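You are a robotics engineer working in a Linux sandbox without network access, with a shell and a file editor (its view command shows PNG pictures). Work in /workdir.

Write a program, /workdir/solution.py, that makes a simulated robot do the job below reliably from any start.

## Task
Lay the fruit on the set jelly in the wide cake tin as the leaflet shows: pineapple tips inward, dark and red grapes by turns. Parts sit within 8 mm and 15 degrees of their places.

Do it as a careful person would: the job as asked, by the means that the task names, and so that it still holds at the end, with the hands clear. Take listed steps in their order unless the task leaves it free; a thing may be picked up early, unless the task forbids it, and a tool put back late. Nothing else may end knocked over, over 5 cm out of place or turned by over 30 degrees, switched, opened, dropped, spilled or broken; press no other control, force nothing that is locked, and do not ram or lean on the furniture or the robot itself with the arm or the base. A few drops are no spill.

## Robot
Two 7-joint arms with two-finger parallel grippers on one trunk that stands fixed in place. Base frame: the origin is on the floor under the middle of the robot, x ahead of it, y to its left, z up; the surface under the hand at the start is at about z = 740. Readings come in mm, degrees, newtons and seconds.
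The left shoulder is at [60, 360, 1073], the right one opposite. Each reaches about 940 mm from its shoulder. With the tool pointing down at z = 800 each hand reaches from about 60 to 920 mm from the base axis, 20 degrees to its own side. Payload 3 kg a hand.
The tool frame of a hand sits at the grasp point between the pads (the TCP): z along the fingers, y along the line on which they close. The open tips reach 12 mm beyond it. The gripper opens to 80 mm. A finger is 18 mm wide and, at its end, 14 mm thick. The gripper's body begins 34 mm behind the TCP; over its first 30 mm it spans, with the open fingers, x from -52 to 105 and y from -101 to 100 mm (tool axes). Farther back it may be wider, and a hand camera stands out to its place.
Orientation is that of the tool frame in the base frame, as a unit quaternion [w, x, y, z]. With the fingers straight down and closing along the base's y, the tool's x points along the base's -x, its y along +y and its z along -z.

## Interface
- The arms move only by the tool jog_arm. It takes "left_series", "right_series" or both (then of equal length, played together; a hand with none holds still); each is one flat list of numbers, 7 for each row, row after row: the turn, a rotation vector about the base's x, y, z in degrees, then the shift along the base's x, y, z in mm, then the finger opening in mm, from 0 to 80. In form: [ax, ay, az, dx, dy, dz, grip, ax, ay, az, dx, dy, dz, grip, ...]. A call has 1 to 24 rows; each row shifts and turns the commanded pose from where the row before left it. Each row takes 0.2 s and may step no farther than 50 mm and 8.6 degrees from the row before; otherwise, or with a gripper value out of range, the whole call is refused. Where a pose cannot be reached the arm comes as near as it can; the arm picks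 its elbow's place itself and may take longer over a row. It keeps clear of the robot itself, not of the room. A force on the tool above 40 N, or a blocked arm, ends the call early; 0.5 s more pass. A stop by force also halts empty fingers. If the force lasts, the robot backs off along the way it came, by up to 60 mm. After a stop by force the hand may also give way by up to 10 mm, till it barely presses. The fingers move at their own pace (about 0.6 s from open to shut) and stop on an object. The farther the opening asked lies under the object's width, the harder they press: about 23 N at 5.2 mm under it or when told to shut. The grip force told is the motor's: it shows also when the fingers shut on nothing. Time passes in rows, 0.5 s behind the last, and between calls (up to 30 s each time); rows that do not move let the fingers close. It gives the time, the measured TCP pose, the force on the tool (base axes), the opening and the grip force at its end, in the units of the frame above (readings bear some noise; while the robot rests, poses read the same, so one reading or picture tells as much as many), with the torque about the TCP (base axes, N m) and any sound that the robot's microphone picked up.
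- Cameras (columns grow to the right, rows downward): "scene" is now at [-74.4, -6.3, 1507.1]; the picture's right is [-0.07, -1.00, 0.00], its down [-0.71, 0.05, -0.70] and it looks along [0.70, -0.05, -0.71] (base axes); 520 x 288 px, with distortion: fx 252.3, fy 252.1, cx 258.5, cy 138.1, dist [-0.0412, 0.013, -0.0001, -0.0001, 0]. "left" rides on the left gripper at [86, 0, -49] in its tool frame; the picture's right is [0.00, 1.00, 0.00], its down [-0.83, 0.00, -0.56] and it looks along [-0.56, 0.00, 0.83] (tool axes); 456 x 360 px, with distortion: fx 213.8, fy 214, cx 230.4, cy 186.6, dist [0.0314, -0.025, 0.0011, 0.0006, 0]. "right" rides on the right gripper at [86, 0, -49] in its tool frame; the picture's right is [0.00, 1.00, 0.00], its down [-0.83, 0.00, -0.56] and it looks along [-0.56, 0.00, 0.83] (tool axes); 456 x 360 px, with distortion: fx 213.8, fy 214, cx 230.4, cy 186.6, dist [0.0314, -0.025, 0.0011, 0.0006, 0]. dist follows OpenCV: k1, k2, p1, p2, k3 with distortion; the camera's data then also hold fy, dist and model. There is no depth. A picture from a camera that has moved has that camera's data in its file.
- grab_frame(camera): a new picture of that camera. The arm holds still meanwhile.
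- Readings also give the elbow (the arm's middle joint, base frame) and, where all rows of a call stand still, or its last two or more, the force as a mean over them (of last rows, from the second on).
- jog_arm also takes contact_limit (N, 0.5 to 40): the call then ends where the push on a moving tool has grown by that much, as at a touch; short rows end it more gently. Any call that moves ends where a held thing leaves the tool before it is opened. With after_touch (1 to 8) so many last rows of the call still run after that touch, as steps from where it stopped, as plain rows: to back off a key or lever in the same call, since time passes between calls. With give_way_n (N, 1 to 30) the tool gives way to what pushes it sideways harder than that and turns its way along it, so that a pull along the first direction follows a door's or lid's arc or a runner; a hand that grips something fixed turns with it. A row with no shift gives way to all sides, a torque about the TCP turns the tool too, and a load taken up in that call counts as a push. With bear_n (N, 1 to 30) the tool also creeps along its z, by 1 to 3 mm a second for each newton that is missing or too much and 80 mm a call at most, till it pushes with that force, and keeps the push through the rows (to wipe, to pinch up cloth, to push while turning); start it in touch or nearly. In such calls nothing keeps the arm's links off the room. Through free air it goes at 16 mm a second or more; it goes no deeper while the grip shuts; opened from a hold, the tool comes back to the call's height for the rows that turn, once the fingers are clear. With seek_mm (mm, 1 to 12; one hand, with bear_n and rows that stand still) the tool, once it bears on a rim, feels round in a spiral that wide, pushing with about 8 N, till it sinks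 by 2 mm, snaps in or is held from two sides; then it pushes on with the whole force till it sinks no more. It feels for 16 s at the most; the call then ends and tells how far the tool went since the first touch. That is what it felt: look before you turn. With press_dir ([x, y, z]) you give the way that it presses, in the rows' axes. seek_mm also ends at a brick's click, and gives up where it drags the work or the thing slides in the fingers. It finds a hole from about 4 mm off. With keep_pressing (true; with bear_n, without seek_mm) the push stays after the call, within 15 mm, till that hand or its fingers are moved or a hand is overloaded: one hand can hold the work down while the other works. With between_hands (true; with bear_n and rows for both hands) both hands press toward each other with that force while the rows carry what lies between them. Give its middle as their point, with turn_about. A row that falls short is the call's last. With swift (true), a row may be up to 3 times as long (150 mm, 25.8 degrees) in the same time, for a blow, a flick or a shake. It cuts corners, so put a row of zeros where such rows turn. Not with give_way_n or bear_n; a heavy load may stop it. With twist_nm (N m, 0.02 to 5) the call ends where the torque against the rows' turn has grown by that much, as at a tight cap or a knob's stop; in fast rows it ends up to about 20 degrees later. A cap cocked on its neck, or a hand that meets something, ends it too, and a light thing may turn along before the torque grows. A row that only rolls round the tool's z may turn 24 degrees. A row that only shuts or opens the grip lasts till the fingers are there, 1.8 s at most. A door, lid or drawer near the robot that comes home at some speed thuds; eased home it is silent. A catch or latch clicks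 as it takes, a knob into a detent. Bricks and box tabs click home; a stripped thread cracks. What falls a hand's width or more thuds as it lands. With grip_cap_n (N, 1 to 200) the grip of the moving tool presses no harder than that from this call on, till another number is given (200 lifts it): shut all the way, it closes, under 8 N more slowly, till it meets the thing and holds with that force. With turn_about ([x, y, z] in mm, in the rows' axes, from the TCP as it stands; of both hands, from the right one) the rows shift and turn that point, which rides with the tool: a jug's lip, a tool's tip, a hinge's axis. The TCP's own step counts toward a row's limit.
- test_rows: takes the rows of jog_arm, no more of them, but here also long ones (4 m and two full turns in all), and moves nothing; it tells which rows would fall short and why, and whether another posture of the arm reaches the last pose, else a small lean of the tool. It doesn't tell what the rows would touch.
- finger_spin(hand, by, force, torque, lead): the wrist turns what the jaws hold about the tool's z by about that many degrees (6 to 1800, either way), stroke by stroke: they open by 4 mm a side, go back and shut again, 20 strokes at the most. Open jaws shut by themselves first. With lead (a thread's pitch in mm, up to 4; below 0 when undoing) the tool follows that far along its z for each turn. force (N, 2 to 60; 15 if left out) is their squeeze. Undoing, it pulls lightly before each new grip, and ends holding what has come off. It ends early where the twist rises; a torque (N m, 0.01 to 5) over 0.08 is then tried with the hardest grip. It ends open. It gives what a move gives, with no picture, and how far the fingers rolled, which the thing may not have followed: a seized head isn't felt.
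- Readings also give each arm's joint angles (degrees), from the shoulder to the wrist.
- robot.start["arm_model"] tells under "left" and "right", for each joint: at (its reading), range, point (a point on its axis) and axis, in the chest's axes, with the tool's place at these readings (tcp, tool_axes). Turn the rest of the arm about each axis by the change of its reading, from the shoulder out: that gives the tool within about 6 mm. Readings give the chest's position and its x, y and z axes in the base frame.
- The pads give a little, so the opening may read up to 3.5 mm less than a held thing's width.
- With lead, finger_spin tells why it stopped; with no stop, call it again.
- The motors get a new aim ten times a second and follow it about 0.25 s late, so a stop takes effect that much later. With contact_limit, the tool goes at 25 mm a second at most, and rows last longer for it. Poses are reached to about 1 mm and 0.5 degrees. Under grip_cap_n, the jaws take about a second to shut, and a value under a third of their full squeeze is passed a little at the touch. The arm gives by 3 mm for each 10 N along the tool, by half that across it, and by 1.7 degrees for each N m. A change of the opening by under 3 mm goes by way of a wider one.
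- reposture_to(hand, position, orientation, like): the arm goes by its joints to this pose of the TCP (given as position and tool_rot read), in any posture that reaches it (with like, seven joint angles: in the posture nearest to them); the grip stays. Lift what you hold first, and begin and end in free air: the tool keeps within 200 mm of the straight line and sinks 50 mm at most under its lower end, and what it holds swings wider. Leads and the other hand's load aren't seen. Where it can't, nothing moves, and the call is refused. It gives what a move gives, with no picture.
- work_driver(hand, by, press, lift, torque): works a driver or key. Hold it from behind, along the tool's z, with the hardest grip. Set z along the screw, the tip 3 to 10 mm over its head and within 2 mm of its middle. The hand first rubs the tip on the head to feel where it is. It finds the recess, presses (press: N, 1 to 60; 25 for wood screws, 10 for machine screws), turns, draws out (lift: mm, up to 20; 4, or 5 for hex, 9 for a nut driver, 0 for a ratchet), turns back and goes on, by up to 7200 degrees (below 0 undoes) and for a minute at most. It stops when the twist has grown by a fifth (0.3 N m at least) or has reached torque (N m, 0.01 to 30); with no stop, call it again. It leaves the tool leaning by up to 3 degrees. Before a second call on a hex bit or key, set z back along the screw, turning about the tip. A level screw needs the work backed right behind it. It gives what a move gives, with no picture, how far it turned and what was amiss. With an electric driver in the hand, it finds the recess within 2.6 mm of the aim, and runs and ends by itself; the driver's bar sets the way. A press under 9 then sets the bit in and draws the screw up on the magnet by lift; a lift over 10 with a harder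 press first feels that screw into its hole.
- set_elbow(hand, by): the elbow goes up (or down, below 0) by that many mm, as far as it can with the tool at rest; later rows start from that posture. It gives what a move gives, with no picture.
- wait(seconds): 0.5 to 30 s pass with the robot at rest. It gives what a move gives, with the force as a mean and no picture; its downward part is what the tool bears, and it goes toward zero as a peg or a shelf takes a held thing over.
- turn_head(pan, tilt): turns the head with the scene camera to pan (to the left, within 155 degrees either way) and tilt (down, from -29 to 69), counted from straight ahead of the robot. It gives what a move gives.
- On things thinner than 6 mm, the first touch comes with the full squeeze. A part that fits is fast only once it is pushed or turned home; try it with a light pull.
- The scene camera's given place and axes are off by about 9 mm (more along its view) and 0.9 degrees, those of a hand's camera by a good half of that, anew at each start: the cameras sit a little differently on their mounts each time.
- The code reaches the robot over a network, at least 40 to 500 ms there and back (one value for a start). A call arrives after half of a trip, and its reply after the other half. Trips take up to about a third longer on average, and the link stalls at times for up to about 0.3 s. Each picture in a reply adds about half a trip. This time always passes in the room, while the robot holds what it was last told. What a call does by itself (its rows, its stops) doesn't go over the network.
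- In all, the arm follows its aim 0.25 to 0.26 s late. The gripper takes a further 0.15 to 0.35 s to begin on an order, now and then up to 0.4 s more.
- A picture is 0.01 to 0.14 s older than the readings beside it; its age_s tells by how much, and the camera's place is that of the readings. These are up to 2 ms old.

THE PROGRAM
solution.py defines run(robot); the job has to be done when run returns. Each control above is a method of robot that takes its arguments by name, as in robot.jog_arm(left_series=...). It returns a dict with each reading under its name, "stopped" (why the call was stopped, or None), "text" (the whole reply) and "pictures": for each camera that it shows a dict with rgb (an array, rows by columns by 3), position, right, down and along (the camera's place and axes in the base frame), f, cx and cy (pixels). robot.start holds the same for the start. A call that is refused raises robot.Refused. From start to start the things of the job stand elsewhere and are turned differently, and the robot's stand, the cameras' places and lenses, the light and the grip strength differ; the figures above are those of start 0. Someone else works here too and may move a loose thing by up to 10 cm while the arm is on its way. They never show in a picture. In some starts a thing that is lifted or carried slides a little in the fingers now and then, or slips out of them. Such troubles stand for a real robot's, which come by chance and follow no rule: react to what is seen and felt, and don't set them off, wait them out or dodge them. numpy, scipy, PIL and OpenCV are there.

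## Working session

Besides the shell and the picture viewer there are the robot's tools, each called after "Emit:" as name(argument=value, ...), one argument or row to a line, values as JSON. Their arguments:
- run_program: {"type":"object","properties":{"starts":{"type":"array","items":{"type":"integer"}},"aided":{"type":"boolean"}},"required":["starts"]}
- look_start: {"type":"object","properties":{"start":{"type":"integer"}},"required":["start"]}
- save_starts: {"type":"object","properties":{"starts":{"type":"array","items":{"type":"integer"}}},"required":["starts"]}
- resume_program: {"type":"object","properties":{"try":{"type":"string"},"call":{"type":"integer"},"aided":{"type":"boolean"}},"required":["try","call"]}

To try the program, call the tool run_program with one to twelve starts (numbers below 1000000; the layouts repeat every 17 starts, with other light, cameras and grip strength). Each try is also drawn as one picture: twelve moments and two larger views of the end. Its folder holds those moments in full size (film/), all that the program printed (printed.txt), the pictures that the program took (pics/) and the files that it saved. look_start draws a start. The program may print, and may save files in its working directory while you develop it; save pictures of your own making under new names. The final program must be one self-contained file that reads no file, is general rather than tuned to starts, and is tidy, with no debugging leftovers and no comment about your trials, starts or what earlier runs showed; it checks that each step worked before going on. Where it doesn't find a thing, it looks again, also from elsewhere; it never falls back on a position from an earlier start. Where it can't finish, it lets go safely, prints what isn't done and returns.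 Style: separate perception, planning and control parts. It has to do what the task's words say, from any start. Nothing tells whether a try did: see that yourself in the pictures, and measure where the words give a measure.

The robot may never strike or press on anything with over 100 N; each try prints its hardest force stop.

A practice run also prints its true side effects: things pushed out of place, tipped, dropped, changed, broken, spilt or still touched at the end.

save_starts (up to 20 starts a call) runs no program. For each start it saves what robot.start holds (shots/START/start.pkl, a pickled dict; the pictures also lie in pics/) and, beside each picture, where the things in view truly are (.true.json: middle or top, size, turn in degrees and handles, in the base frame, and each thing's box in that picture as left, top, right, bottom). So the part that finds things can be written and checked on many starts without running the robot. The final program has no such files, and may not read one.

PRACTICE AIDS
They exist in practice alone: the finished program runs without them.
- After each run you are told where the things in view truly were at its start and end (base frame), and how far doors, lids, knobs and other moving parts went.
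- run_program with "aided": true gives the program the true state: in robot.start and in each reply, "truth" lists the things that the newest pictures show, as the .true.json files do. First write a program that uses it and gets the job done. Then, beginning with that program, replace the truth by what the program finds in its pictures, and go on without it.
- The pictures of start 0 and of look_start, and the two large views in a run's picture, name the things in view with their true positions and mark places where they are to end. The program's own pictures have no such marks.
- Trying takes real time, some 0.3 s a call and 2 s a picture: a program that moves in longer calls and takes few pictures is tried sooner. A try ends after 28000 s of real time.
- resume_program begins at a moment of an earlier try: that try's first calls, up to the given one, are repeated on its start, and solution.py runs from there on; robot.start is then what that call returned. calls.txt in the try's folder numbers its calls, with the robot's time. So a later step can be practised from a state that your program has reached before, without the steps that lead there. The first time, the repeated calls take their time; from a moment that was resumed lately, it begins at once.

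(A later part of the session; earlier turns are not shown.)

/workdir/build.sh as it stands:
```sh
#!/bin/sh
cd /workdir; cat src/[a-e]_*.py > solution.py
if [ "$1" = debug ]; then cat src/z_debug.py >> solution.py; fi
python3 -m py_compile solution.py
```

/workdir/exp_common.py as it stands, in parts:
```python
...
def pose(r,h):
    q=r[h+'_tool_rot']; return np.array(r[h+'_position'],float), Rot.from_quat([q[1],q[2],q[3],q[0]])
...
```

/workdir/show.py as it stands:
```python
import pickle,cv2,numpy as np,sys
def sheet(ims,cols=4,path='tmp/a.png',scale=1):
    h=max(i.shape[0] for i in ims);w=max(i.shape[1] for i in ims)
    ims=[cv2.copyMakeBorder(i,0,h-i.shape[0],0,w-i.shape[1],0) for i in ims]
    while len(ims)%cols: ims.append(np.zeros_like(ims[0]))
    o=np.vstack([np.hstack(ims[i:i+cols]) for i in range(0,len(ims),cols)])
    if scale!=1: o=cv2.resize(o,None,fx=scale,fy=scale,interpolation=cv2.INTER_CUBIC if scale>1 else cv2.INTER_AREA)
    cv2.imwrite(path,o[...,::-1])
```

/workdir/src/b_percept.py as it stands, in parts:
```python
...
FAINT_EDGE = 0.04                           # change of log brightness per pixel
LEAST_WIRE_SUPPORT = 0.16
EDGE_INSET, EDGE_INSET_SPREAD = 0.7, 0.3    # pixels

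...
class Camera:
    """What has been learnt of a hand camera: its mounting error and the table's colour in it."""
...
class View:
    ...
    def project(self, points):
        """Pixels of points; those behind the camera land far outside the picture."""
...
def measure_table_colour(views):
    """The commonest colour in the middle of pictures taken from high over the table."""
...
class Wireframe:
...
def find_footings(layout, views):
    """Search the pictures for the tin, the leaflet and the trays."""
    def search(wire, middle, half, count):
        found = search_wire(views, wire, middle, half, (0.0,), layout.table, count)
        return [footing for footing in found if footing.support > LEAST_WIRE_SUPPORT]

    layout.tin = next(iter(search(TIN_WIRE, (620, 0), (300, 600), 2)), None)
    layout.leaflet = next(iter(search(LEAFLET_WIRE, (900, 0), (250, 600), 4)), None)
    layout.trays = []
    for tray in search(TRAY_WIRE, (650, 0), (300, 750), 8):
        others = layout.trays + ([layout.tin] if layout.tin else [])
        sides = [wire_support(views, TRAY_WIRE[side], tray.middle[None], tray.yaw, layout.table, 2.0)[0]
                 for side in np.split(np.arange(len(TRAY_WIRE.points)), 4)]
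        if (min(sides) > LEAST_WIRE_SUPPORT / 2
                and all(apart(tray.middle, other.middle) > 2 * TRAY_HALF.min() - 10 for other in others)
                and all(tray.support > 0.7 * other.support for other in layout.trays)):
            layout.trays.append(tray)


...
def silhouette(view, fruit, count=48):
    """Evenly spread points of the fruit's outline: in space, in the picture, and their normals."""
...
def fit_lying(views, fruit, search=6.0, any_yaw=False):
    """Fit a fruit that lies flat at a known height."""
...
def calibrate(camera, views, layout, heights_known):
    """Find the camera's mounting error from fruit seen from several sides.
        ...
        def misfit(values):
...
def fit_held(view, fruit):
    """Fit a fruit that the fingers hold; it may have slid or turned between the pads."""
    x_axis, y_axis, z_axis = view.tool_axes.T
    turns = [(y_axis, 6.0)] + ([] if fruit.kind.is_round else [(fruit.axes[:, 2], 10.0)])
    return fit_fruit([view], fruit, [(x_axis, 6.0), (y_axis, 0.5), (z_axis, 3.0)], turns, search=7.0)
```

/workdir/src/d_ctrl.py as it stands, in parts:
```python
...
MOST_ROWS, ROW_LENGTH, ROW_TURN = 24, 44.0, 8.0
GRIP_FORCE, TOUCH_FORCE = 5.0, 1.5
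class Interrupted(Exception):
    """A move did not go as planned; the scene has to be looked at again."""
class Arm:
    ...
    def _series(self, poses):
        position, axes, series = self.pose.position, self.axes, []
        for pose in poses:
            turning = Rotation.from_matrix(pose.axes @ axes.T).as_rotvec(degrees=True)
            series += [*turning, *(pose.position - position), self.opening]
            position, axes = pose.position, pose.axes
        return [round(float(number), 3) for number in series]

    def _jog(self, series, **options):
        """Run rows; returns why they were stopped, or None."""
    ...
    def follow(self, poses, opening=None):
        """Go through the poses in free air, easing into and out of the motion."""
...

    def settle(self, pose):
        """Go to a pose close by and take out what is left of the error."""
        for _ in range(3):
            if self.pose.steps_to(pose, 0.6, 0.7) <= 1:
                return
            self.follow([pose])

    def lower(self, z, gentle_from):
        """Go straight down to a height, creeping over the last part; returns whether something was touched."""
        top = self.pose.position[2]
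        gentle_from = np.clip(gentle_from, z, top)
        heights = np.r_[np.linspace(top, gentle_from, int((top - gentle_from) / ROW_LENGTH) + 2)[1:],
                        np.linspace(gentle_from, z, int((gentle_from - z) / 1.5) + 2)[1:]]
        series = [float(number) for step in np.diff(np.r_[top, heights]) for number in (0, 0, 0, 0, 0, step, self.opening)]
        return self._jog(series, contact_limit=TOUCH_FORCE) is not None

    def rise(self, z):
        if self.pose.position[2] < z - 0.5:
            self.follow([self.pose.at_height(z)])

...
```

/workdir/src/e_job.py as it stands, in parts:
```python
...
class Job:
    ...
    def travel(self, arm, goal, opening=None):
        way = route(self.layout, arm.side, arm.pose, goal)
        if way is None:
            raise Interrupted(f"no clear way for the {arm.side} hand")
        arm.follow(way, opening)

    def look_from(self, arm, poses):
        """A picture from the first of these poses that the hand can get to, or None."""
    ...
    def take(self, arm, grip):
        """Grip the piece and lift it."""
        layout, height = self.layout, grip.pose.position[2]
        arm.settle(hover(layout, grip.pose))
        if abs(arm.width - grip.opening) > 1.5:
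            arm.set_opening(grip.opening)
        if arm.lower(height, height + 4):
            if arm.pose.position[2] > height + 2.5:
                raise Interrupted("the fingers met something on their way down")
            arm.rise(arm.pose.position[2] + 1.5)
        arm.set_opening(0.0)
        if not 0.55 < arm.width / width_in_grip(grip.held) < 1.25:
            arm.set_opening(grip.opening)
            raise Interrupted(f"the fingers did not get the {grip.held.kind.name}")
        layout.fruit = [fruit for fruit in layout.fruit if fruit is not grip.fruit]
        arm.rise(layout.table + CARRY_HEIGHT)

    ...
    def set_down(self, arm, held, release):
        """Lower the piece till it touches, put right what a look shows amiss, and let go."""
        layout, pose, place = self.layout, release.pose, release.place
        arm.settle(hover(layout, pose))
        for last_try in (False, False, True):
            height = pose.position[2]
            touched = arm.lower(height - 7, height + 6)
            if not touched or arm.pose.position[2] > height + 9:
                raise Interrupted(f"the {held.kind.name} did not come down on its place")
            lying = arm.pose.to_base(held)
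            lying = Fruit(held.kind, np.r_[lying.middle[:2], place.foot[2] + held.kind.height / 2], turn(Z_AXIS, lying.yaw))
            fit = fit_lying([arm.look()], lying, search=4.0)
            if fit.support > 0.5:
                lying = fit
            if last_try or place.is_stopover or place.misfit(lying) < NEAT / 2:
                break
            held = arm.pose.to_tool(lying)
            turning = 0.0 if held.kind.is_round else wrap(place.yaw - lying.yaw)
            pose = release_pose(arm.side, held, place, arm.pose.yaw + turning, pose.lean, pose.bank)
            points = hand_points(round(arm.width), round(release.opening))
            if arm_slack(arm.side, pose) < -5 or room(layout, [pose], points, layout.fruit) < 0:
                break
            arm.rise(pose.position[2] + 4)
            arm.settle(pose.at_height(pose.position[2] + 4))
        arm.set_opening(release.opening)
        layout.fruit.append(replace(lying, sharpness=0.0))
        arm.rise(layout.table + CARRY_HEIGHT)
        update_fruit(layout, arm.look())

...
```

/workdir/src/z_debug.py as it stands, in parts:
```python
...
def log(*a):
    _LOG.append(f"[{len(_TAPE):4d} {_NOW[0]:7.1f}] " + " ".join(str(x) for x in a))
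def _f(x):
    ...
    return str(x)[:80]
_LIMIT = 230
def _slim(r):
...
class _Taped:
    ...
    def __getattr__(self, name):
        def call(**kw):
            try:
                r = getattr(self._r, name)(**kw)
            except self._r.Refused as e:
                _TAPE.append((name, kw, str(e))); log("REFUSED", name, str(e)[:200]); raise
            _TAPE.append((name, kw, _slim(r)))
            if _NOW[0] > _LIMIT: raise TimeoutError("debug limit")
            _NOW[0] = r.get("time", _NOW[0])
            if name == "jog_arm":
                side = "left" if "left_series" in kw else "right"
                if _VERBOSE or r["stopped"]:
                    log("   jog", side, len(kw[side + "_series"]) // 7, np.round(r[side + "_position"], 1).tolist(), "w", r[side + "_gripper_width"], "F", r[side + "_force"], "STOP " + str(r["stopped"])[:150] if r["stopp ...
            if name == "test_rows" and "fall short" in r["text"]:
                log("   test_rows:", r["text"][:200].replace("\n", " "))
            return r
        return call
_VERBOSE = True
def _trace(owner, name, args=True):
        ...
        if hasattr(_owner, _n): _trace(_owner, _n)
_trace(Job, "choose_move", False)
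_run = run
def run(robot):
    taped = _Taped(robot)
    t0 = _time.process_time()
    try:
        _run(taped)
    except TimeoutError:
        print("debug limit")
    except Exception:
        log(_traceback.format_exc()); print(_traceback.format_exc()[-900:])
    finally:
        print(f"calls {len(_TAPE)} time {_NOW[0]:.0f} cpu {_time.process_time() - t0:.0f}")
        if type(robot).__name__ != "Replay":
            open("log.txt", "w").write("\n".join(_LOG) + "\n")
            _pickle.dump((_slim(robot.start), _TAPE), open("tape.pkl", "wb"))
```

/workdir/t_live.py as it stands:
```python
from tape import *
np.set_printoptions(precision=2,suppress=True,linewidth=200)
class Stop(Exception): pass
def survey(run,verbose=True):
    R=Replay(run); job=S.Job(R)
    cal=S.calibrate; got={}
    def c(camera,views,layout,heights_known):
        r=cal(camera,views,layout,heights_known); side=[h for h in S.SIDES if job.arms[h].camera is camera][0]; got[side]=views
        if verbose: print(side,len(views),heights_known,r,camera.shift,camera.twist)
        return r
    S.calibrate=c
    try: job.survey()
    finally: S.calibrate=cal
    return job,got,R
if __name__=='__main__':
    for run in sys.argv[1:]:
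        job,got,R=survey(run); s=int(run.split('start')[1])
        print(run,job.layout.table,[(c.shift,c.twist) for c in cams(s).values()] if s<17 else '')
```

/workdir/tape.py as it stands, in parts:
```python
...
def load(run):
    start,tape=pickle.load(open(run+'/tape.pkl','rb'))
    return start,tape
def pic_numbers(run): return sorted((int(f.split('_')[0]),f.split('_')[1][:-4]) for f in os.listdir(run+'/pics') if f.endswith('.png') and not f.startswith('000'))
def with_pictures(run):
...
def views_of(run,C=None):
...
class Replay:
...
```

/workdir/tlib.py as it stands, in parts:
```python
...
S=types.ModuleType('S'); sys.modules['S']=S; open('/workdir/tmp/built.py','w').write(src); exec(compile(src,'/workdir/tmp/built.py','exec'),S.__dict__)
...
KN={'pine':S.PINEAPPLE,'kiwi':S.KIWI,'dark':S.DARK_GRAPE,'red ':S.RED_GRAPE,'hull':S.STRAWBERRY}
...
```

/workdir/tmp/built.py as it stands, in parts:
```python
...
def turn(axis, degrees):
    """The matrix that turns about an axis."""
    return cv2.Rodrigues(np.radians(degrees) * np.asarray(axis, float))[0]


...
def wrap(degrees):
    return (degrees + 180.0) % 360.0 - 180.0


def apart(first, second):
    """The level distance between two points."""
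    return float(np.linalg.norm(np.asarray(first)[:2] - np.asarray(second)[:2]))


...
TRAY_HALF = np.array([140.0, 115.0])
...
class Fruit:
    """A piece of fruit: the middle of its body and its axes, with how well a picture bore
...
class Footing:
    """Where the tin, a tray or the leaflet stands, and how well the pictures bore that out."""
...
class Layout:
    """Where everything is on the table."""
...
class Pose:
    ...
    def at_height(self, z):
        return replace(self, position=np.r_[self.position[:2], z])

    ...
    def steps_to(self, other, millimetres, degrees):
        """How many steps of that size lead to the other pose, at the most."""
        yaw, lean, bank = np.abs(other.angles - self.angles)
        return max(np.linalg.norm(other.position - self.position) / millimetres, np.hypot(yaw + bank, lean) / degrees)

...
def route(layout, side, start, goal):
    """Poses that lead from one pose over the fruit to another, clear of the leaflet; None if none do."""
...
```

```bash
cd /workdir && python - <<'EOF'
s=open('src/b_percept.py').read()
s=s.replace('''        if (min(sides) > LEAST_WIRE_SUPPORT / 2
                and all(apart(tray.middle, other.middle) > 2 * TRAY_HALF.min() - 10 for other in others)
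                and all(tray.support > 0.7 * other.support for other in layout.trays)):
''','''        if (min(sides) > LEAST_SIDE_SUPPORT
                and all(apart(tray.middle, other.middle) > 2 * TRAY_HALF.min() - 10 for other in others)):
''')
s=s.replace("LEAST_WIRE_SUPPORT = 0.16\n","LEAST_WIRE_SUPPORT, LEAST_SIDE_SUPPORT = 0.16, 0.25\n")
open('src/b_percept.py','w').write(s)

s=open('src/d_ctrl.py').read()
a=s.index('    def settle(self'); b=s.index('    def rise(')
s=s[:a]+'''    def settle(self, pose):
        """Go to a pose close by, unless the hand is all but there."""
        for _ in range(2):
            if self.pose.steps_to(pose, 2.5, 2.0) > 1:
                self.follow([pose])

    def lower(self, pose, creep, beyond=0.0):
        """Line up over a pose and go down to it and beyond, creeping over the last part.

        Returns whether something was touched on the way.
        """
        top, end = self.pose.position[2], pose.position[2] - beyond
        creep_from = np.clip(pose.position[2] + creep, end, top - 2)
        heights = np.r_[top - 1, np.linspace(top - 1, creep_from, int((top - creep_from) / ROW_LENGTH) + 2)[1:],
                        np.linspace(creep_from, end, int((creep_from - end) / 1.5) + 2)[1:]]
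        return self._jog(self._series([pose.at_height(z) for z in heights]), contact_limit=TOUCH_FORCE) is not None

'''+s[b:]
s=s.replace("if self.pose.position[2] < z - 0.5:","if self.pose.position[2] < z - 2:")
open('src/d_ctrl.py','w').write(s)

s=open('src/e_job.py').read()
s=s.replace('''        way = route(self.layout, arm.side, arm.pose, goal)
        if way is None:
            raise Interrupted(f"no clear way for the {arm.side} hand")
        arm.follow(way, opening)
''','''        way = route(self.layout, arm.side, arm.pose, goal)
        if way is None:
            raise Interrupted(f"no clear way for the {arm.side} hand")
        if arm.pose.steps_to(goal, 2.5, 2.0) > 1 or opening not in (None, arm.opening):
            arm.follow(way, opening)
''')
s=s.replace("if arm.lower(height, height + 4):","if arm.lower(grip.pose, creep=4):")
s=s.replace("arm.rise(arm.pose.position[2] + 1.5)","arm.rise(arm.pose.position[2] + 2.1)")
s=s.replace("touched = arm.lower(height - 7, height + 6)","touched = arm.lower(pose, creep=4, beyond=7)")
s=s.replace('''            arm.rise(pose.position[2] + 4)
            arm.settle(pose.at_height(pose.position[2] + 4))
''','''            arm.rise(pose.position[2] + 6)
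            arm.settle(pose.at_height(pose.position[2] + 6))
''')
open('src/e_job.py','w').write(s)

s=open('src/z_debug.py').read()
s=s.replace("_LIMIT = 230","_LIMIT = 800")
s=s.replace('''    t0 = _time.process_time()
''','''    t0 = _time.process_time()
    if "truth" in robot.start and type(robot).__name__ != "Replay":
        robot.turn_head(pan=150, tilt=-20); robot.grab_frame(camera="scene")
''')
s=s.replace('''"STOP " + str(r["stopped"])[:150]''','''"STOP " + str(r["stopped"])[:110].replace("the force on the tool changed by as much as was asked", "touch").split("; the comm")[0]''')
s=s.replace("""            if name == "test_rows" and""","""            if name == "grab_frame" and r.get("truth") and _JOB:
                _compare(r["truth"])
            if name == "test_rows" and""")
s=s.replace("_VERBOSE = True","""_JOB = []
_SEEN = {}
def _compare(truth):
    for t in truth:
        key = (t["name"], tuple(t["centre"]), t["yaw"], t["tilt"])
        if key not in _SEEN:
            _SEEN[key] = 1
            if len(_TAPE) > 60: log("   TRUTH", *key)
_init = Job.__init__
def _init2(self, robot):
    _init(self, robot); _JOB.append(self)
Job.__init__ = _init2
_VERBOSE = True""")
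s=s.replace('''_trace(Job, "choose_move", False)''','''_trace(Job, "choose_move", False)
_sd = Job.set_down
def _sd2(self, arm, held, release):
    _sd(self, arm, held, release)
    near = min(self.layout.fruit, key=lambda f: apart(f.middle, release.place.foot) + 100 * (f.kind is not held.kind))
    log("LAID", _f(near), "want", _f(release.place), "misfit %.2f" % release.place.misfit(near))
Job.set_down = _sd2''')
s=s.replace('''    finally:
''','''    finally:
        L = _JOB[0].layout
        log("END table", _f(L.table), "tin", _f(L.tin), "pattern", _f(L.pattern_angle))
        for f in L.fruit: log("END", _f(f))
''')
open('src/z_debug.py','w').write(s)
EOF
./build.sh debug; OMP_NUM_THREADS=1 python t_live.py runs/014_start16 runs/014_start4 2>&1 | tail -12
```

```text
right 9 False -0.03105729627736764 [3.03 4.57 6.19] [-0.19  0.03 -0.28]
left 9 False 0.7173180533701498 [-5.82 -5.28  3.65] [-0.62  0.08 -0.32]
left 9 True 0.3322710757104801 [-5.78 -5.31  3.57] [-0.62  0.09 -0.32]
right 9 True -0.15495316568922135 [3.02 4.63 5.99] [-0.17  0.03 -0.28]
runs/014_start16 740.3431303785464 [(array([-5.62, -5.  ,  3.88]), array([-0.66,  0.13, -0.35])), (array([3.01, 4.78, 5.73]), array([-0.17,  0.04, -0.26]))]
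right 9 False -0.02302058597604173 [ 2.57 -5.44 -1.87] [0.66 0.06 0.09]
left 9 False 0.63443210195544 [0.51 5.4  4.84] [-0.2   0.37 -0.04]
left 9 True -0.0692475333338507 [0.53 5.46 5.23] [-0.25  0.37 -0.04]
right 9 True -0.12092998852222081 [ 2.58 -5.34 -2.2 ] [0.68 0.06 0.09]
runs/014_start4 740.3057057579897 [(array([0.18, 5.2 , 6.36]), array([-0.27,  0.31, -0.05])), (array([ 2.55, -5.68, -2.  ]), array([0.69, 0.08, 0.06]))]
```

```bash
cd /workdir && sed -i "s/and not f.startswith('000'))/and not f.startswith('000') and 'scene' not in f)/" tape.py
```

```text
(no output)
```

Emit:
run_program(
  starts=[16,4,7,13,0,8],
  aided=true,
)

```text
start 16: the program ran to its end; ended at 802 s after 513 calls; force stops 0; side effects: jc pine3 is still touched; picture: runs/015_start16/film.png
truly, at the start (base frame, mm): wide cake tin middle [628.0, 147.0, 759.0], turned -90.0 degrees; pineapple wedge middle [372.0, 395.0, 747.0], turned -67.0 degrees; kiwi round middle [553.0, -112.0, 750.0], turned 92.0 degrees; pineapple wedge middle [626.0, 364.0, 751.0], turned -138.0 degrees; kiwi round middle [683.0, -166.0, 750.0], turned -23.0 degrees; pineapple wedge middle [854.0, 437.0, 747.0], turned 71.0 degrees; kiwi round middle [677.0, -61.0, 750.0], turned 102.0 degrees; pineapple wedge middle [483.0, 337.0, 747.0], turned 123.0 degrees; kiwi round middle [452.0, 26.0, 746.0], turned 86.0 degrees; pineapple wedge middle [594.0, 601.0, 747.0], turned -120.0 degrees; kiwi round middle [662.0, -312.0, 746.0], turned 25.0 degrees; pineapple wedge middle [475.0, 403.0, 747.0], turned 145.0 degrees; kiwi round middle [391.0, -113.0, 746.0], turned -50.0 degrees; dark grape half middle [736.0, 398.0, 752.0], turned 61.0 degrees; red grape half middle [456.0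, -89.0, 748.0], turned 50.0 degrees; dark grape half middle [554.0, 479.0, 752.0], turned 37.0 degrees
truly, at the end (base frame, mm): wide cake tin middle [628.0, 147.0, 759.0], turned -90.0 degrees; pineapple wedge middle [667.0, 82.0, 763.0], turned -56.0 degrees; kiwi round middle [553.0, -112.0, 750.0], turned 92.0 degrees; pineapple wedge middle [703.0, 147.0, 764.0], turned -2.0 degrees; kiwi round middle [677.0, -61.0, 750.0], turned 102.0 degrees; pineapple wedge middle [664.0, 211.0, 763.0], turned 61.0 degrees; kiwi round middle [662.0, -312.0, 746.0], turned 25.0 degrees; kiwi round middle [391.0, -113.0, 746.0], turned -50.0 degrees; red grape half middle [456.0, -89.0, 748.0], turned 50.0 degrees; red grape half middle [738.0, -163.0, 752.0], turned 6.0 degrees; red grape half middle [863.0, -261.0, 748.0], turned 86.0 degrees; hulled strawberry middle [632.0, 149.0, 775.0], turned 6.0 degrees; cake leaflet middle [923.0, 173.0, 873.0], turned -92.0 degrees; steel fruit tray middle [660.0, -115.0, 745.0], turned -90.0 degrees
debug limit
calls 511 time 801 cpu 24

start 4: the program ran to its end; ended at 803 s after 676 calls; force stops 0; side effects: none; picture: runs/015_start4/film.png
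truly, at the start (base frame, mm): wide cake tin middle [640.0, 160.0, 759.0], turned -94.0 degrees; pineapple wedge middle [473.0, 140.0, 747.0], turned -79.0 degrees; kiwi round middle [461.0, -33.0, 746.0], turned -51.0 degrees; pineapple wedge middle [540.0, 353.0, 751.0], turned 80.0 degrees; kiwi round middle [743.0, -30.0, 750.0], turned -122.0 degrees; pineapple wedge middle [555.0, 430.0, 751.0], turned -86.0 degrees; kiwi round middle [785.0, -290.0, 746.0], turned -63.0 degrees; pineapple wedge middle [445.0, 487.0, 747.0], turned 15.0 degrees; kiwi round middle [492.0, -184.0, 746.0], turned 163.0 degrees; pineapple wedge middle [693.0, 492.0, 751.0], turned 175.0 degrees; kiwi round middle [572.0, -78.0, 750.0], turned 24.0 degrees; pineapple wedge middle [595.0, 352.0, 751.0], turned -47.0 degrees; kiwi round middle [676.0, -277.0, 746.0], turned 67.0 degrees; dark grape half middle [427.0, 340.0, 748.0], turned -105.0 degrees; red grape half middle [604.0, -17.0, 752.0], turned 71.0 degrees; dark grape half middle [735.0, 390.0, 752.0], turned -3.0 degrees
truly, at the end (base frame, mm): wide cake tin middle [640.0, 160.0, 759.0], turned -94.0 degrees; pineapple wedge middle [604.0, 94.0, 763.0], turned -113.0 degrees; kiwi round middle [702.0, 123.0, 762.0], turned -81.0 degrees; pineapple wedge middle [602.0, 224.0, 763.0], turned 121.0 degrees; kiwi round middle [668.0, 200.0, 771.0], turned 20.0 degrees; pineapple wedge middle [679.0, 227.0, 763.0], turned 64.0 degrees; kiwi round middle [785.0, -290.0, 746.0], turned -63.0 degrees; pineapple wedge middle [716.0, 162.0, 763.0], turned -1.0 degrees; kiwi round middle [639.0, 88.0, 762.0], turned -178.0 degrees; pineapple wedge middle [565.0, 161.0, 763.0], turned -179.0 degrees; kiwi round middle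 [578.0, 124.0, 762.0], turned -27.0 degrees; pineapple wedge middle [676.0, 92.0, 763.0], turned -65.0 degrees; kiwi round middle [676.0, -277.0, 746.0], turned 67.0 degrees; dark grape half middle [427.0, 340.0, 748.0], turned -105.0 degrees; red grape half middle [604.0, -17.0, 752.0], turned 71.0 degrees; red grape half middle [786.0, -188.0, 752.0], turned -62.0 degrees
Looking again: the pineapple wedge is not where it was.
Looking again: the pineapple wedge is not where it was.
Looking again: the pineapple wedge is not where it was.
Looking again: the pineapple wedge is not where it was.
Looking again: the pineapple wedge is not where it was.
Looking again: the pineapple wedge is not where it was.
Looking again: the pineapple wedge is not where it was.
Looking again: the pineapple wedge is not where it was.
Looking again: the pineapple wedge is not where it was.
Looking again: the pineapple wedge is not where it was.
Looking again: the pineapple wedge is not where it was.
Looking again: the pineapple wedge is not where it was.
Looking again: the pineapple wedge is not where it was.
Looking again: the pineapple wedge is not where it was.
Looking again: the pineapple wedge is not where it was.
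Looking again: the pineapple wedge is not where it was.
Looking again: the pineapple wedge is not where it was.
Looking again: the pineapple wedge is not where it was.
Looking again: stopped in row 9 (left hand): the held thing left the tool; the commanded pose is now the measured one.
Looking again: the kiwi round is not where it was.
Looking again: the kiwi round is not where it was.
Looking again: the kiwi round is not where it was.
Looking again: the kiwi round is not where it was.
Looking again: the kiwi round is not where it was.
Looking again: the kiwi round is not where it was.
Looking again: the kiwi round is not where it was.
Looking again: the kiwi round is not where it was.
debug limit
calls 674 time 803 cpu 43

start 7: the program ran to its end; ended at 803 s after 541 calls; force stops 0; side effects: none; picture: runs/015_start7/film.png
truly, at the start (base frame, mm): wide cake tin middle [641.0, 58.0, 759.0], turned -92.0 degrees; pineapple wedge middle [670.0, 479.0, 747.0], turned 156.0 degrees; kiwi round middle [575.0, -215.0, 750.0], turned -90.0 degrees; pineapple wedge middle [493.0, 497.0, 747.0], turned -29.0 degrees; kiwi round middle [553.0, -138.0, 750.0], turned 103.0 degrees; pineapple wedge middle [575.0, 515.0, 747.0], turned 62.0 degrees; kiwi round middle [676.0, -233.0, 750.0], turned 109.0 degrees; pineapple wedge middle [551.0, 397.0, 751.0], turned -113.0 degrees; kiwi round middle [408.0, -342.0, 746.0], turned 47.0 degrees; pineapple wedge middle [498.0, 327.0, 747.0], turned -101.0 degrees; kiwi round middle [776.0, -146.0, 750.0], turned 174.0 degrees; pineapple wedge middle [737.0, 296.0, 751.0], turned 87.0 degrees; kiwi round middle [679.0, -139.0, 750.0], turned 150.0 degrees; dark grape half middle [844.0, 378.0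, 748.0], turned 96.0 degrees; red grape half middle [484.0, -8.0, 748.0], turned -150.0 degrees; dark grape half middle [613.0, 283.0, 752.0], turned -64.0 degrees
truly, at the end (base frame, mm): wide cake tin middle [641.0, 58.0, 759.0], turned -92.0 degrees; kiwi round middle [575.0, -215.0, 750.0], turned -90.0 degrees; pineapple wedge middle [714.0, 60.0, 763.0], turned 6.0 degrees; kiwi round middle [553.0, -138.0, 750.0], turned 103.0 degrees; pineapple wedge middle [678.0, 125.0, 763.0], turned 60.0 degrees; kiwi round middle [676.0, -233.0, 750.0], turned 109.0 degrees; kiwi round middle [408.0, -342.0, 746.0], turned 47.0 degrees; kiwi round middle [776.0, -146.0, 750.0], turned 174.0 degrees; pineapple wedge middle [737.0, 296.0, 751.0], turned 87.0 degrees; kiwi round middle [679.0, -139.0, 750.0], turned 150.0 degrees; dark grape half middle [844.0, 378.0, 748.0], turned 96.0 degrees; red grape half middle [484.0, -8.0, 748.0], turned -150.0 degrees; dark grape half middle [613.0, 283.0, 752.0], turned -64.0 degrees; red grape half middle [422.0, -178.0, 748.0], turned -63.0 degrees; dark grape half middle [736.0, 235.0, 752.0], turned 160.0 degrees; red grape half middle [656.0, -291.0, 752.0], turned 95.0 degrees
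Looking again: the pineapple wedge is not where it was.
Looking again: the pineapple wedge is not where it was.
Looking again: the pineapple wedge is not where it was.
Looking again: the pineapple wedge is not where it was.
Looking again: the pineapple wedge is not where it was.
Looking again: the pineapple wedge is not where it was.
Looking again: the pineapple wedge is not where it was.
Looking again: the pineapple wedge is not where it was.
Looking again: the pineapple wedge is not where it was.
Looking again: the pineapple wedge is not where it was.
Looking again: the pineapple wedge is not where it was.
Looking again: the pineapple wedge is not where it was.
Looking again: the pineapple wedge is not where it was.
Looking again: the pineapple wedge is not where it was.
Looking again: the pineapple wedge is not where it was.
Looking again: the pineapple wedge is not where it was.
Looking again: the pineapple wedge is not where it was.
Looking again: the pineapple wedge is not where it was.
Looking again: the pineapple wedge is not where it was.
Looking again: the pineapple wedge is not where it was.
Looking again: the pineapple wedge is not where it was.
Looking again: the pineapple wedge is not where it was.
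Looking again: the pineapple wedge is not where it was.
Looking again: the pineapple wedge is not where it was.
Looking again: the pineapple wedge is not where it was.
debug limit
calls 539 time 802 cpu 38

start 13: the program ran to its end; ended at 801 s after 782 calls; force stops 0; side effects: none; picture: runs/015_start13/film.png
truly, at the start (base frame, mm): wide cake tin middle [698.0, 196.0, 759.0], turned -85.0 degrees; pineapple wedge middle [800.0, 654.0, 747.0], turned -142.0 degrees; kiwi round middle [726.0, -6.0, 750.0], turned -79.0 degrees; pineapple wedge middle [623.0, 429.0, 751.0], turned -132.0 degrees; kiwi round middle [637.0, 25.0, 750.0], turned 81.0 degrees; pineapple wedge middle [732.0, 396.0, 751.0], turned 6.0 degrees; kiwi round middle [515.0, 188.0, 746.0], turned 117.0 degrees; pineapple wedge middle [547.0, 586.0, 747.0], turned 17.0 degrees; kiwi round middle [456.0, -151.0, 746.0], turned 130.0 degrees; pineapple wedge middle [745.0, 529.0, 751.0], turned -130.0 degrees; kiwi round middle [687.0, -248.0, 746.0], turned 71.0 degrees; pineapple wedge middle [809.0, 408.0, 751.0], turned -8.0 degrees; kiwi round middle [790.0, -66.0, 750.0], turned -11.0 degrees; dark grape half middle [712.0, 627.0, 748.0], turned 172.0 degrees; red grape half middle [624.0, -164.0, 752.0], turned -28.0 degrees; dark grape half middle [513.0, 361.0, 748.0], turned -23.0 degrees
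truly, at the end (base frame, mm): wide cake tin middle [698.0, 196.0, 759.0], turned -85.0 degrees; pineapple wedge middle [737.0, 263.0, 763.0], turned 60.0 degrees; pineapple wedge middle [658.0, 131.0, 763.0], turned -126.0 degrees; kiwi round middle [760.0, 159.0, 762.0], turned 81.0 degrees; pineapple wedge middle [775.0, 197.0, 763.0], turned -1.0 degrees; kiwi round middle [762.0, 231.0, 762.0], turned 157.0 degrees; kiwi round middle [700.0, 268.0, 762.0], turned -170.0 degrees; pineapple wedge middle [623.0, 193.0, 763.0], turned -174.0 degrees; kiwi round middle [634.0, 162.0, 762.0], turned 171.0 degrees; pineapple wedge middle [734.0, 130.0, 763.0], turned -67.0 degrees; kiwi round middle [698.0, 124.0, 762.0], turned 20.0 degrees; dark grape half middle [697.0, 127.0, 776.0], turned 172.0 degrees; red grape half middle [624.0, -164.0, 752.0], turned -28.0 degrees; dark grape half middle [762.0, 233.0, 776.0], turned -63.0 degrees; red grape half middle [677.0, -84.0, 752.0], turned -176.0 degrees; dark grape half middle [794.0, 224.0, 765.0], turned -25.0 degrees
Looking again: the fingers did not get the pineapple wedge.
Looking again: stopped in row 4 (left hand): the held thing left the tool; the commanded pose is now the measured one.
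Looking again: stopped in row 4 (left hand): the held thing left the tool; the commanded pose is now the measured one.
Looking again: the dark grape half did not come down on its place.
Looking again: the dark grape half is not where it was.
debug limit
calls 780 time 801 cpu 68

start 0: the program ran to its end; ended at 808 s after 556 calls; force stops 0; side effects: jc pine2 is still touched; picture: runs/015_start0/film.png
truly, at the start (base frame, mm): wide cake tin middle [636.0, 98.0, 759.0], turned -6.0 degrees; pineapple wedge middle [750.0, 385.0, 751.0], turned -155.0 degrees; kiwi round middle [720.0, -311.0, 746.0], turned -96.0 degrees; pineapple wedge middle [675.0, 350.0, 751.0], turned -84.0 degrees; kiwi round middle [838.0, -361.0, 746.0], turned 66.0 degrees; pineapple wedge middle [837.0, 376.0, 751.0], turned 42.0 degrees; kiwi round middle [628.0, -345.0, 746.0], turned -127.0 degrees; pineapple wedge middle [523.0, 287.0, 747.0], turned 87.0 degrees; kiwi round middle [825.0, -5.0, 746.0], turned 113.0 degrees; pineapple wedge middle [819.0, 117.0, 747.0], turned -96.0 degrees; kiwi round middle [666.0, -181.0, 750.0], turned -72.0 degrees; pineapple wedge middle [762.0, 533.0, 747.0], turned 23.0 degrees; kiwi round middle [586.0, -212.0, 746.0], turned -131.0 degrees; dark grape half middle [576.0, 313.0, 748.0], turned 6.0 degrees; red grape half middle [838.0, -232.0, 752.0], turned -1.0 degrees; dark grape half middle [880.0, 279.0, 752.0], turned 65.0 degrees
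truly, at the end (base frame, mm): wide cake tin middle [636.0, 98.0, 759.0], turned -6.0 degrees; pineapple wedge middle [560.0, 100.0, 763.0], turned 174.0 degrees; kiwi round middle [720.0, -311.0, 746.0], turned -96.0 degrees; pineapple wedge middle [672.0, 32.0, 764.0], turned -71.0 degrees; kiwi round middle [838.0, -361.0, 746.0], turned 66.0 degrees; kiwi round middle [628.0, -345.0, 746.0], turned -127.0 degrees; kiwi round middle [825.0, -5.0, 746.0], turned 113.0 degrees; pineapple wedge middle [819.0, 117.0, 747.0], turned -96.0 degrees; kiwi round middle [666.0, -181.0, 750.0], turned -72.0 degrees; pineapple wedge middle [710.0, 101.0, 763.0], turned 0.0 degrees; kiwi round middle [586.0, -212.0, 746.0], turned -131.0 degrees; red grape half middle [838.0, -232.0, 752.0], turned -1.0 degrees; red grape half middle [540.0, -129.0, 748.0], turned 159.0 degrees; red grape half middle [752.0, -196.0, 752.0], turned -137.0 degrees; hulled strawberry middle [635.0, 100.0, 775.0], turned -154.0 degrees; steel fruit tray middle [760.0, -165.0, 745.0], turned -90.0 degrees
debug limit
calls 554 time 804 cpu 27

start 8: the program ran to its end; ended at 800 s after 712 calls; force stops 0; side effects: none; picture: runs/015_start8/film.png
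truly, at the start (base frame, mm): wide cake tin middle [659.0, 84.0, 759.0], turned -90.0 degrees; pineapple wedge middle [478.0, 223.0, 747.0], turned -15.0 degrees; kiwi round middle [648.0, -106.0, 750.0], turned -21.0 degrees; pineapple wedge middle [618.0, 446.0, 751.0], turned -138.0 degrees; kiwi round middle [664.0, -222.0, 750.0], turned 34.0 degrees; pineapple wedge middle [591.0, 510.0, 747.0], turned 85.0 degrees; kiwi round middle [760.0, -101.0, 750.0], turned -78.0 degrees; pineapple wedge middle [576.0, 356.0, 751.0], turned 164.0 degrees; kiwi round middle [439.0, -62.0, 746.0], turned -46.0 degrees; pineapple wedge middle [448.0, 439.0, 747.0], turned 162.0 degrees; kiwi round middle [651.0, -414.0, 746.0], turned -73.0 degrees; pineapple wedge middle [857.0, 505.0, 747.0], turned -179.0 degrees; kiwi round middle [919.0, -171.0, 746.0], turned -145.0 degrees; dark grape half middle [670.0, 337.0, 752.0], turned 106.0 degrees; red grape half middle [748.0, -230.0, 752.0], turned -124.0 degrees; dark grape half middle [721.0, 442.0, 752.0], turned -58.0 degrees
truly, at the end (base frame, mm): wide cake tin middle [659.0, 84.0, 759.0], turned -90.0 degrees; pineapple wedge middle [735.0, 85.0, 763.0], turned 0.0 degrees; kiwi round middle [648.0, -106.0, 750.0], turned -21.0 degrees; pineapple wedge middle [618.0, 446.0, 751.0], turned -138.0 degrees; kiwi round middle [664.0, -222.0, 750.0], turned 34.0 degrees; kiwi round middle [760.0, -101.0, 750.0], turned -78.0 degrees; pineapple wedge middle [576.0, 356.0, 751.0], turned 164.0 degrees; kiwi round middle [439.0, -62.0, 746.0], turned -46.0 degrees; pineapple wedge middle [448.0, 439.0, 747.0], turned 162.0 degrees; kiwi round middle [651.0, -414.0, 746.0], turned -73.0 degrees; kiwi round middle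 [919.0, -171.0, 746.0], turned -145.0 degrees; dark grape half middle [670.0, 337.0, 752.0], turned 106.0 degrees; red grape half middle [748.0, -230.0, 752.0], turned -124.0 degrees; dark grape half middle [721.0, 442.0, 752.0], turned -58.0 degrees; red grape half middle [491.0, -288.0, 748.0], turned -103.0 degrees; dark grape half middle [369.0, 371.0, 748.0], turned -14.0 degrees
oking again: the pineapple wedge is not where it was.
Looking again: the pineapple wedge is not where it was.
Looking again: the pineapple wedge is not where it was.
Looking again: the pineapple wedge is not where it was.
Looking again: the pineapple wedge is not where it was.
Looking again: the pineapple wedge is not where it was.
Looking again: the pineapple wedge is not where it was.
Looking again: the pineapple wedge is not where it was.
Looking again: the pineapple wedge is not where it was.
Looking again: the pineapple wedge is not where it was.
Looking again: the pineapple wedge is not where it was.
Looking again: the pineapple wedge is not where it was.
Looking again: the pineapple wedge is not where it was.
Looking again: the pineapple wedge is not where it was.
Looking again: the pineapple wedge is not where it was.
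Looking again: the pineapple wedge is not where it was.
Looking again: the pineapple wedge is not where it was.
Looking again: the pineapple wedge is not where it was.
Looking again: the pineapple wedge is not where it was.
Looking again: the pineapple wedge is not where it was.
Looking again: the pineapple wedge is not where it was.
Looking again: the pineapple wedge is not where it was.
Looking again: the pineapple wedge is not where it was.
Looking again: the pineapple wedge is not where it was.
Looking again: the pineapple wedge is not where it was.
Looking again: the pineapple wedge is not where it was.
Looking again: the pineapple wedge is not where it was.
Looking again: the pineapple wedge is not where it was.
Looking again: the pineapple wedge is not where it was.
Looking again: the pineapple wedge is not where it was.
Looking again: the pineapple wedge is not where it was.
Looking again: the pineapple wedge is not where it was.
Looking again: the pineapple wedge is not where it was.
Looking again: the pineapple wedge is not where it was.
Looking again: the pineapple wedge is not where it was.
Looking again: the pineapple wedge is not where it was.
Looking again: the pineapple wedge is not where it was.
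Looking again: the pineapple wedge is not where it was.
Looking again: the pineapple wedge is not where it was.
Looking again: the pineapple wedge is not where it was.
Looking again: the pineapple wedge is not where it was.
Looking again: the pineapple wedge is not where it was.
Looking again: the pineapple wedge is not where it was.
Looking again: the pineapple wedge is not where it was.
debug limit
calls 710 time 800 cpu 42
```

```bash
cd /workdir
grep -E "LAID|TRUTH|check_hold [a-z]+\[|shift_tin|< calib" runs/015_start16/log.txt | cut -c1-150 | head -60
```

```text
[  42    69.4] < calibrate -0.02
[  59   100.7] < calibrate 0.15
[  59   100.7] > shift_tin Footing([627.3, 147.0] 0.0 s0.26)
[  62   113.9] > shift_tin Footing([628.0, 147.4] 0.0 s0.23)
[  74   135.0]    TRUTH hulled strawberry (628.0, 147.0, 834.0) 6.0 1
[  74   135.0] < check_hold strawberry[-3.3, -0.1, -4.1] yaw 10 tilt 0 s0.55
[  78   141.7]    TRUTH hulled strawberry (631.0, 148.0, 775.0) 6.0 0
[  81   146.0]    TRUTH hulled strawberry (632.0, 149.0, 775.0) 6.0 0
[  81   146.0] LAID strawberry[630.6, 148.8, 775.1] yaw -0 tilt 0 s0.89 want Place([628.0, 147.4, 756.1] -90) misfit 0.37
[  84   148.7] > shift_tin Footing([628.0, 147.4] 0.0 s0.24)
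[  96   168.7]    TRUTH pineapple wedge (589.0, 82.0, 823.0) -119.0 1
[  96   168.7] < check_hold pineapple[-2.3, -0.1, 8.4] yaw -180 tilt 0 s0.92
[ 100   175.5]    TRUTH pineapple wedge (592.0, 84.0, 764.0) -119.0 0
[ 103   179.8]    TRUTH pineapple wedge (592.0, 84.0, 763.0) -119.0 0
[ 103   179.8] LAID pineapple[592.6, 84.6, 763.6] yaw -119 tilt 0 s0.70 want Place([590.5, 82.4, 756.1] 240) misfit 0.38
[ 114   199.6]    TRUTH pineapple wedge (555.0, 148.0, 825.0) -178.0 0
[ 114   199.6] < check_hold pineapple[-1.2, -0.2, 7.9] yaw 176 tilt 0 s0.93
[ 118   206.3]    TRUTH pineapple wedge (555.0, 147.0, 764.0) 178.0 0
[ 122   212.1]    TRUTH pineapple wedge (552.0, 149.0, 764.0) 171.0 0
[ 125   216.4]    TRUTH pineapple wedge (552.0, 149.0, 763.0) 171.0 0
[ 125   216.4] LAID pineapple[552.8, 149.9, 763.6] yaw 171 tilt 0 s0.82 want Place([553.0, 147.4, 756.1] 180) misfit 0.60
[ 136   231.3]    TRUTH pineapple wedge (554.0, 146.0, 824.0) 179.0 1
[ 136   231.3] < check_hold pineapple[-1.9, -0.3, 7.7] yaw -178 tilt 0 s0.92
[ 140   238.2]    TRUTH pineapple wedge (555.0, 147.0, 764.0) -178.0 0
[ 144   244.0]    TRUTH pineapple wedge (552.0, 145.0, 764.0) -176.0 0
[ 148   249.7]    TRUTH pineapple wedge (554.0, 144.0, 764.0) -172.0 0
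[ 151   254.0]    TRUTH pineapple wedge (554.0, 144.0, 763.0) -172.0 0
[ 151   254.0] LAID pineapple[554.2, 144.7, 763.6] yaw -171 tilt 0 s0.76 want Place([553.0, 147.4, 756.1] 180) misfit 0.61
[ 162   269.5]    TRUTH pineapple wedge (553.0, 147.0, 823.0) 179.0 0
[ 162   269.5] < check_hold pineapple[-1.8, -0.4, 8.3] yaw -177 tilt 0 s0.89
[ 166   276.4]    TRUTH pineapple wedge (555.0, 146.0, 764.0) -178.0 0
[ 170   282.1]    TRUTH pineapple wedge (552.0, 146.0, 764.0) -175.0 0
[ 174   288.2]    TRUTH pineapple wedge (553.0, 144.0, 764.0) -166.0 0
[ 177   292.5]    TRUTH pineapple wedge (553.0, 144.0, 763.0) -166.0 0
[ 177   292.5] LAID pineapple[553.9, 144.3, 763.6] yaw -165 tilt 0 s0.81 want Place([553.0, 147.4, 756.1] 180) misfit 0.98
[ 188   308.0]    TRUTH pineapple wedge (551.0, 146.0, 822.0) 179.0 0
[ 188   308.0] < check_hold pineapple[-3.1, -0.2, 9.0] yaw -177 tilt 0 s0.94
[ 192   314.8]    TRUTH pineapple wedge (554.0, 148.0, 764.0) -178.0 0
[ 196   320.6]    TRUTH pineapple wedge (553.0, 145.0, 764.0) -175.0 0
[ 200   326.3]    TRUTH pineapple wedge (552.0, 143.0, 764.0) -166.0 0
[ 203   330.7]    TRUTH pineapple wedge (551.0, 143.0, 763.0) -166.0 0
[ 203   330.7] LAID pineapple[551.6, 143.2, 763.6] yaw -166 tilt 0 s0.77 want Place([553.0, 147.4, 756.1] 180) misfit 0.93
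[ 214   347.1]    TRUTH pineapple wedge (553.0, 147.0, 824.0) 180.0 1
[ 214   347.1] < check_hold pineapple[-3.0, -0.4, 8.5] yaw -178 tilt 0 s0.91
[ 218   354.1]    TRUTH pineapple wedge (556.0, 147.0, 764.0) -178.0 0
[ 222   360.1]    TRUTH pineapple wedge (553.0, 146.0, 764.0) -174.0 0
[ 226   366.2]    TRUTH pineapple wedge (552.0, 143.0, 764.0) -164.0 0
[ 229   370.6]    TRUTH pineapple wedge (552.0, 144.0, 763.0) -164.0 0
[ 229   370.6] LAID pineapple[553.1, 144.5, 763.6] yaw -163 tilt 0 s0.76 want Place([553.0, 147.4, 756.1] 180) misfit 1.13
[ 240   385.8]    TRUTH pineapple wedge (553.0, 146.0, 823.0) 180.0 0
[ 240   385.8] < check_hold pineapple[-2.3, -0.2, 7.6] yaw -178 tilt 0 s0.86
[ 244   392.7]    TRUTH pineapple wedge (555.0, 148.0, 764.0) -178.0 0
[ 252   404.4]    TRUTH pineapple wedge (552.0, 142.0, 764.0) -166.0 0
[ 255   408.7]    TRUTH pineapple wedge (552.0, 142.0, 763.0) -166.0 0
[ 255   408.7] LAID pineapple[552.3, 142.8, 763.6] yaw -165 tilt 0 s0.81 want Place([553.0, 147.4, 756.1] 180) misfit 0.99
[ 266   423.9]    TRUTH pineapple wedge (553.0, 147.0, 824.0) 179.0 1
[ 266   423.9] < check_hold pineapple[-2.1, -0.3, 8.0] yaw -178 tilt 0 s0.83
[ 269   429.2]    TRUTH pineapple wedge (555.0, 148.0, 764.0) -179.0 0
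[ 273   435.1]    TRUTH pineapple wedge (554.0, 146.0, 764.0) -175.0 0
[ 277   441.0]    TRUTH pineapple wedge (553.0, 141.0, 764.0) -165.0 0
```

```bash
cd /workdir && cat >> tape.py <<'EOF'
import functools
@functools.lru_cache(None)
def calibrated(run):
    """(views with the run's own calibration, layout after survey)"""
    f=run+'/cal.pkl'
    if not os.path.exists(f):
        V,C=views_of(run); L=S.Layout(); hi=V[:8]
        for h in C: C[h].table_colour=S.measure_table_colour([v for v in hi if v.side==h])
        S.find_footings(L,hi); W={h:[v for v in V[:18] if v.side==h] for h in C}
        L.table+=np.mean([S.calibrate(C[h],W[h],L,False) for h in C])
        for h in C: S.calibrate(C[h],W[h],L,True)
        S.find_footings(L,hi)
        pickle.dump(({h:vars(C[h]) for h in C},L.table,vars(L.tin),vars(L.leaflet),[vars(t) for t in L.trays]),open(f,'wb'))
    c,table,tin,lf,tr=pickle.load(open(f,'rb'))
    C={h:S.Camera(**c[h]) for h in c}
    return views_of(run,C)[0],S.Layout(table,S.Footing(**tin),S.Footing(**lf),[S.Footing(**t) for t in tr])
def true_fruit(v):
    return [S.Fruit(KN[t['name'][:4]],np.array([*t['centre'][:2],np.mean(t['foot_top_z'])]),S.turn(S.Z_AXIS,t['yaw']),support=t['tilt']) for t in v.truth or [] if t['name'][:4] in KN]
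def crop(v,fruits,centre,half=70,size=300,gamma=.7,colours=((255,0,255),(0,255,255),(255,255,255))):
    im=(255*(v.p['rgb']/255.)**gamma).astype(np.uint8); c=v.project(centre); k=size/(2*half)
    M=np.array([[k,0,size/2-k*c[0]],[0,k,size/2-k*c[1]]]); o=cv2.warpAffine(im,M,(size,size),flags=cv2.INTER_CUBIC)
    e=cv2.morphologyEx((cv2.warpAffine(v.clear,M,(size,size))>.5).astype(np.uint8),cv2.MORPH_GRADIENT,np.ones((2,2)))>0; o[e]=(0,120,255)
    for f,col in zip(fruits,colours):
        _,px,_=S.silhouette(v,f); cv2.polylines(o,[((px*k+M[:,2])*16).astype(np.int32)],True,col,1,cv2.LINE_AA,4)
    cv2.putText(o,str(v.n),(3,12),0,.45,(255,255,255)); return o
EOF
OMP_NUM_THREADS=1 python - <<'EOF'
from tape import *
from show import sheet
V,L=calibrated('runs/015_start16'); ims=[]
for v in V:
    if v.n in (74,78,96,100,114,118,122,140,144,148,166,174):
        t=min(true_fruit(v),key=lambda f:np.linalg.norm(f.middle-v.tool_position))
        fit=S.fit_held(v,t) if v.tool_position[2]>800 else S.fit_lying([v],t,4.0)
        print(v.n,((t.middle-v.tool_position)@v.tool_axes).round(1),((fit.middle-t.middle)@v.tool_axes).round(1),round(S.wrap(fit.yaw-t.yaw)),round(fit.support,2))
        ims.append(crop(v,[t,fit],t.middle,75,360))
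sheet(ims,4)
EOF
```

```text
74 [-0.  -0.4 -5.1] [-2.7  0.   0.3] 0 0.47
78 [-0.1 -0.2 -5. ] [-2.7  0.4  0. ] 0 0.52
96 [-0.5  0.1  6.8] [-1.9 -0.2  1.7] -1 0.91
100 [-0.5 -0.3  6.5] [-0.1  3.  -0. ] 9 0.51
114 [ 0.4 -0.1  6.6] [-1.2 -0.2  1.1] 2 0.94
118 [ 0.9 -0.7  6.8] [ 0.8 -1.7  0. ] -5 0.7
122 [-0.3  0.1  6.9] [ 0.8 -2.1  0. ] -1 0.78
140 [0.3 0.2 6. ] [ 0.9 -1.5  0. ] -3 0.81
144 [1.2 0.4 5.7] [-0.2 -2.7  0. ] -9 0.78
148 [1.1 0.2 5.3] [ 0.4  2.1 -0. ] 10 0.62
166 [0.2 0.  7. ] [ 0.1 -1.5  0. ] -4 0.79
174 [-0.4  0.5  7. ] [0.1 1.4 0. ] 5 0.48
```

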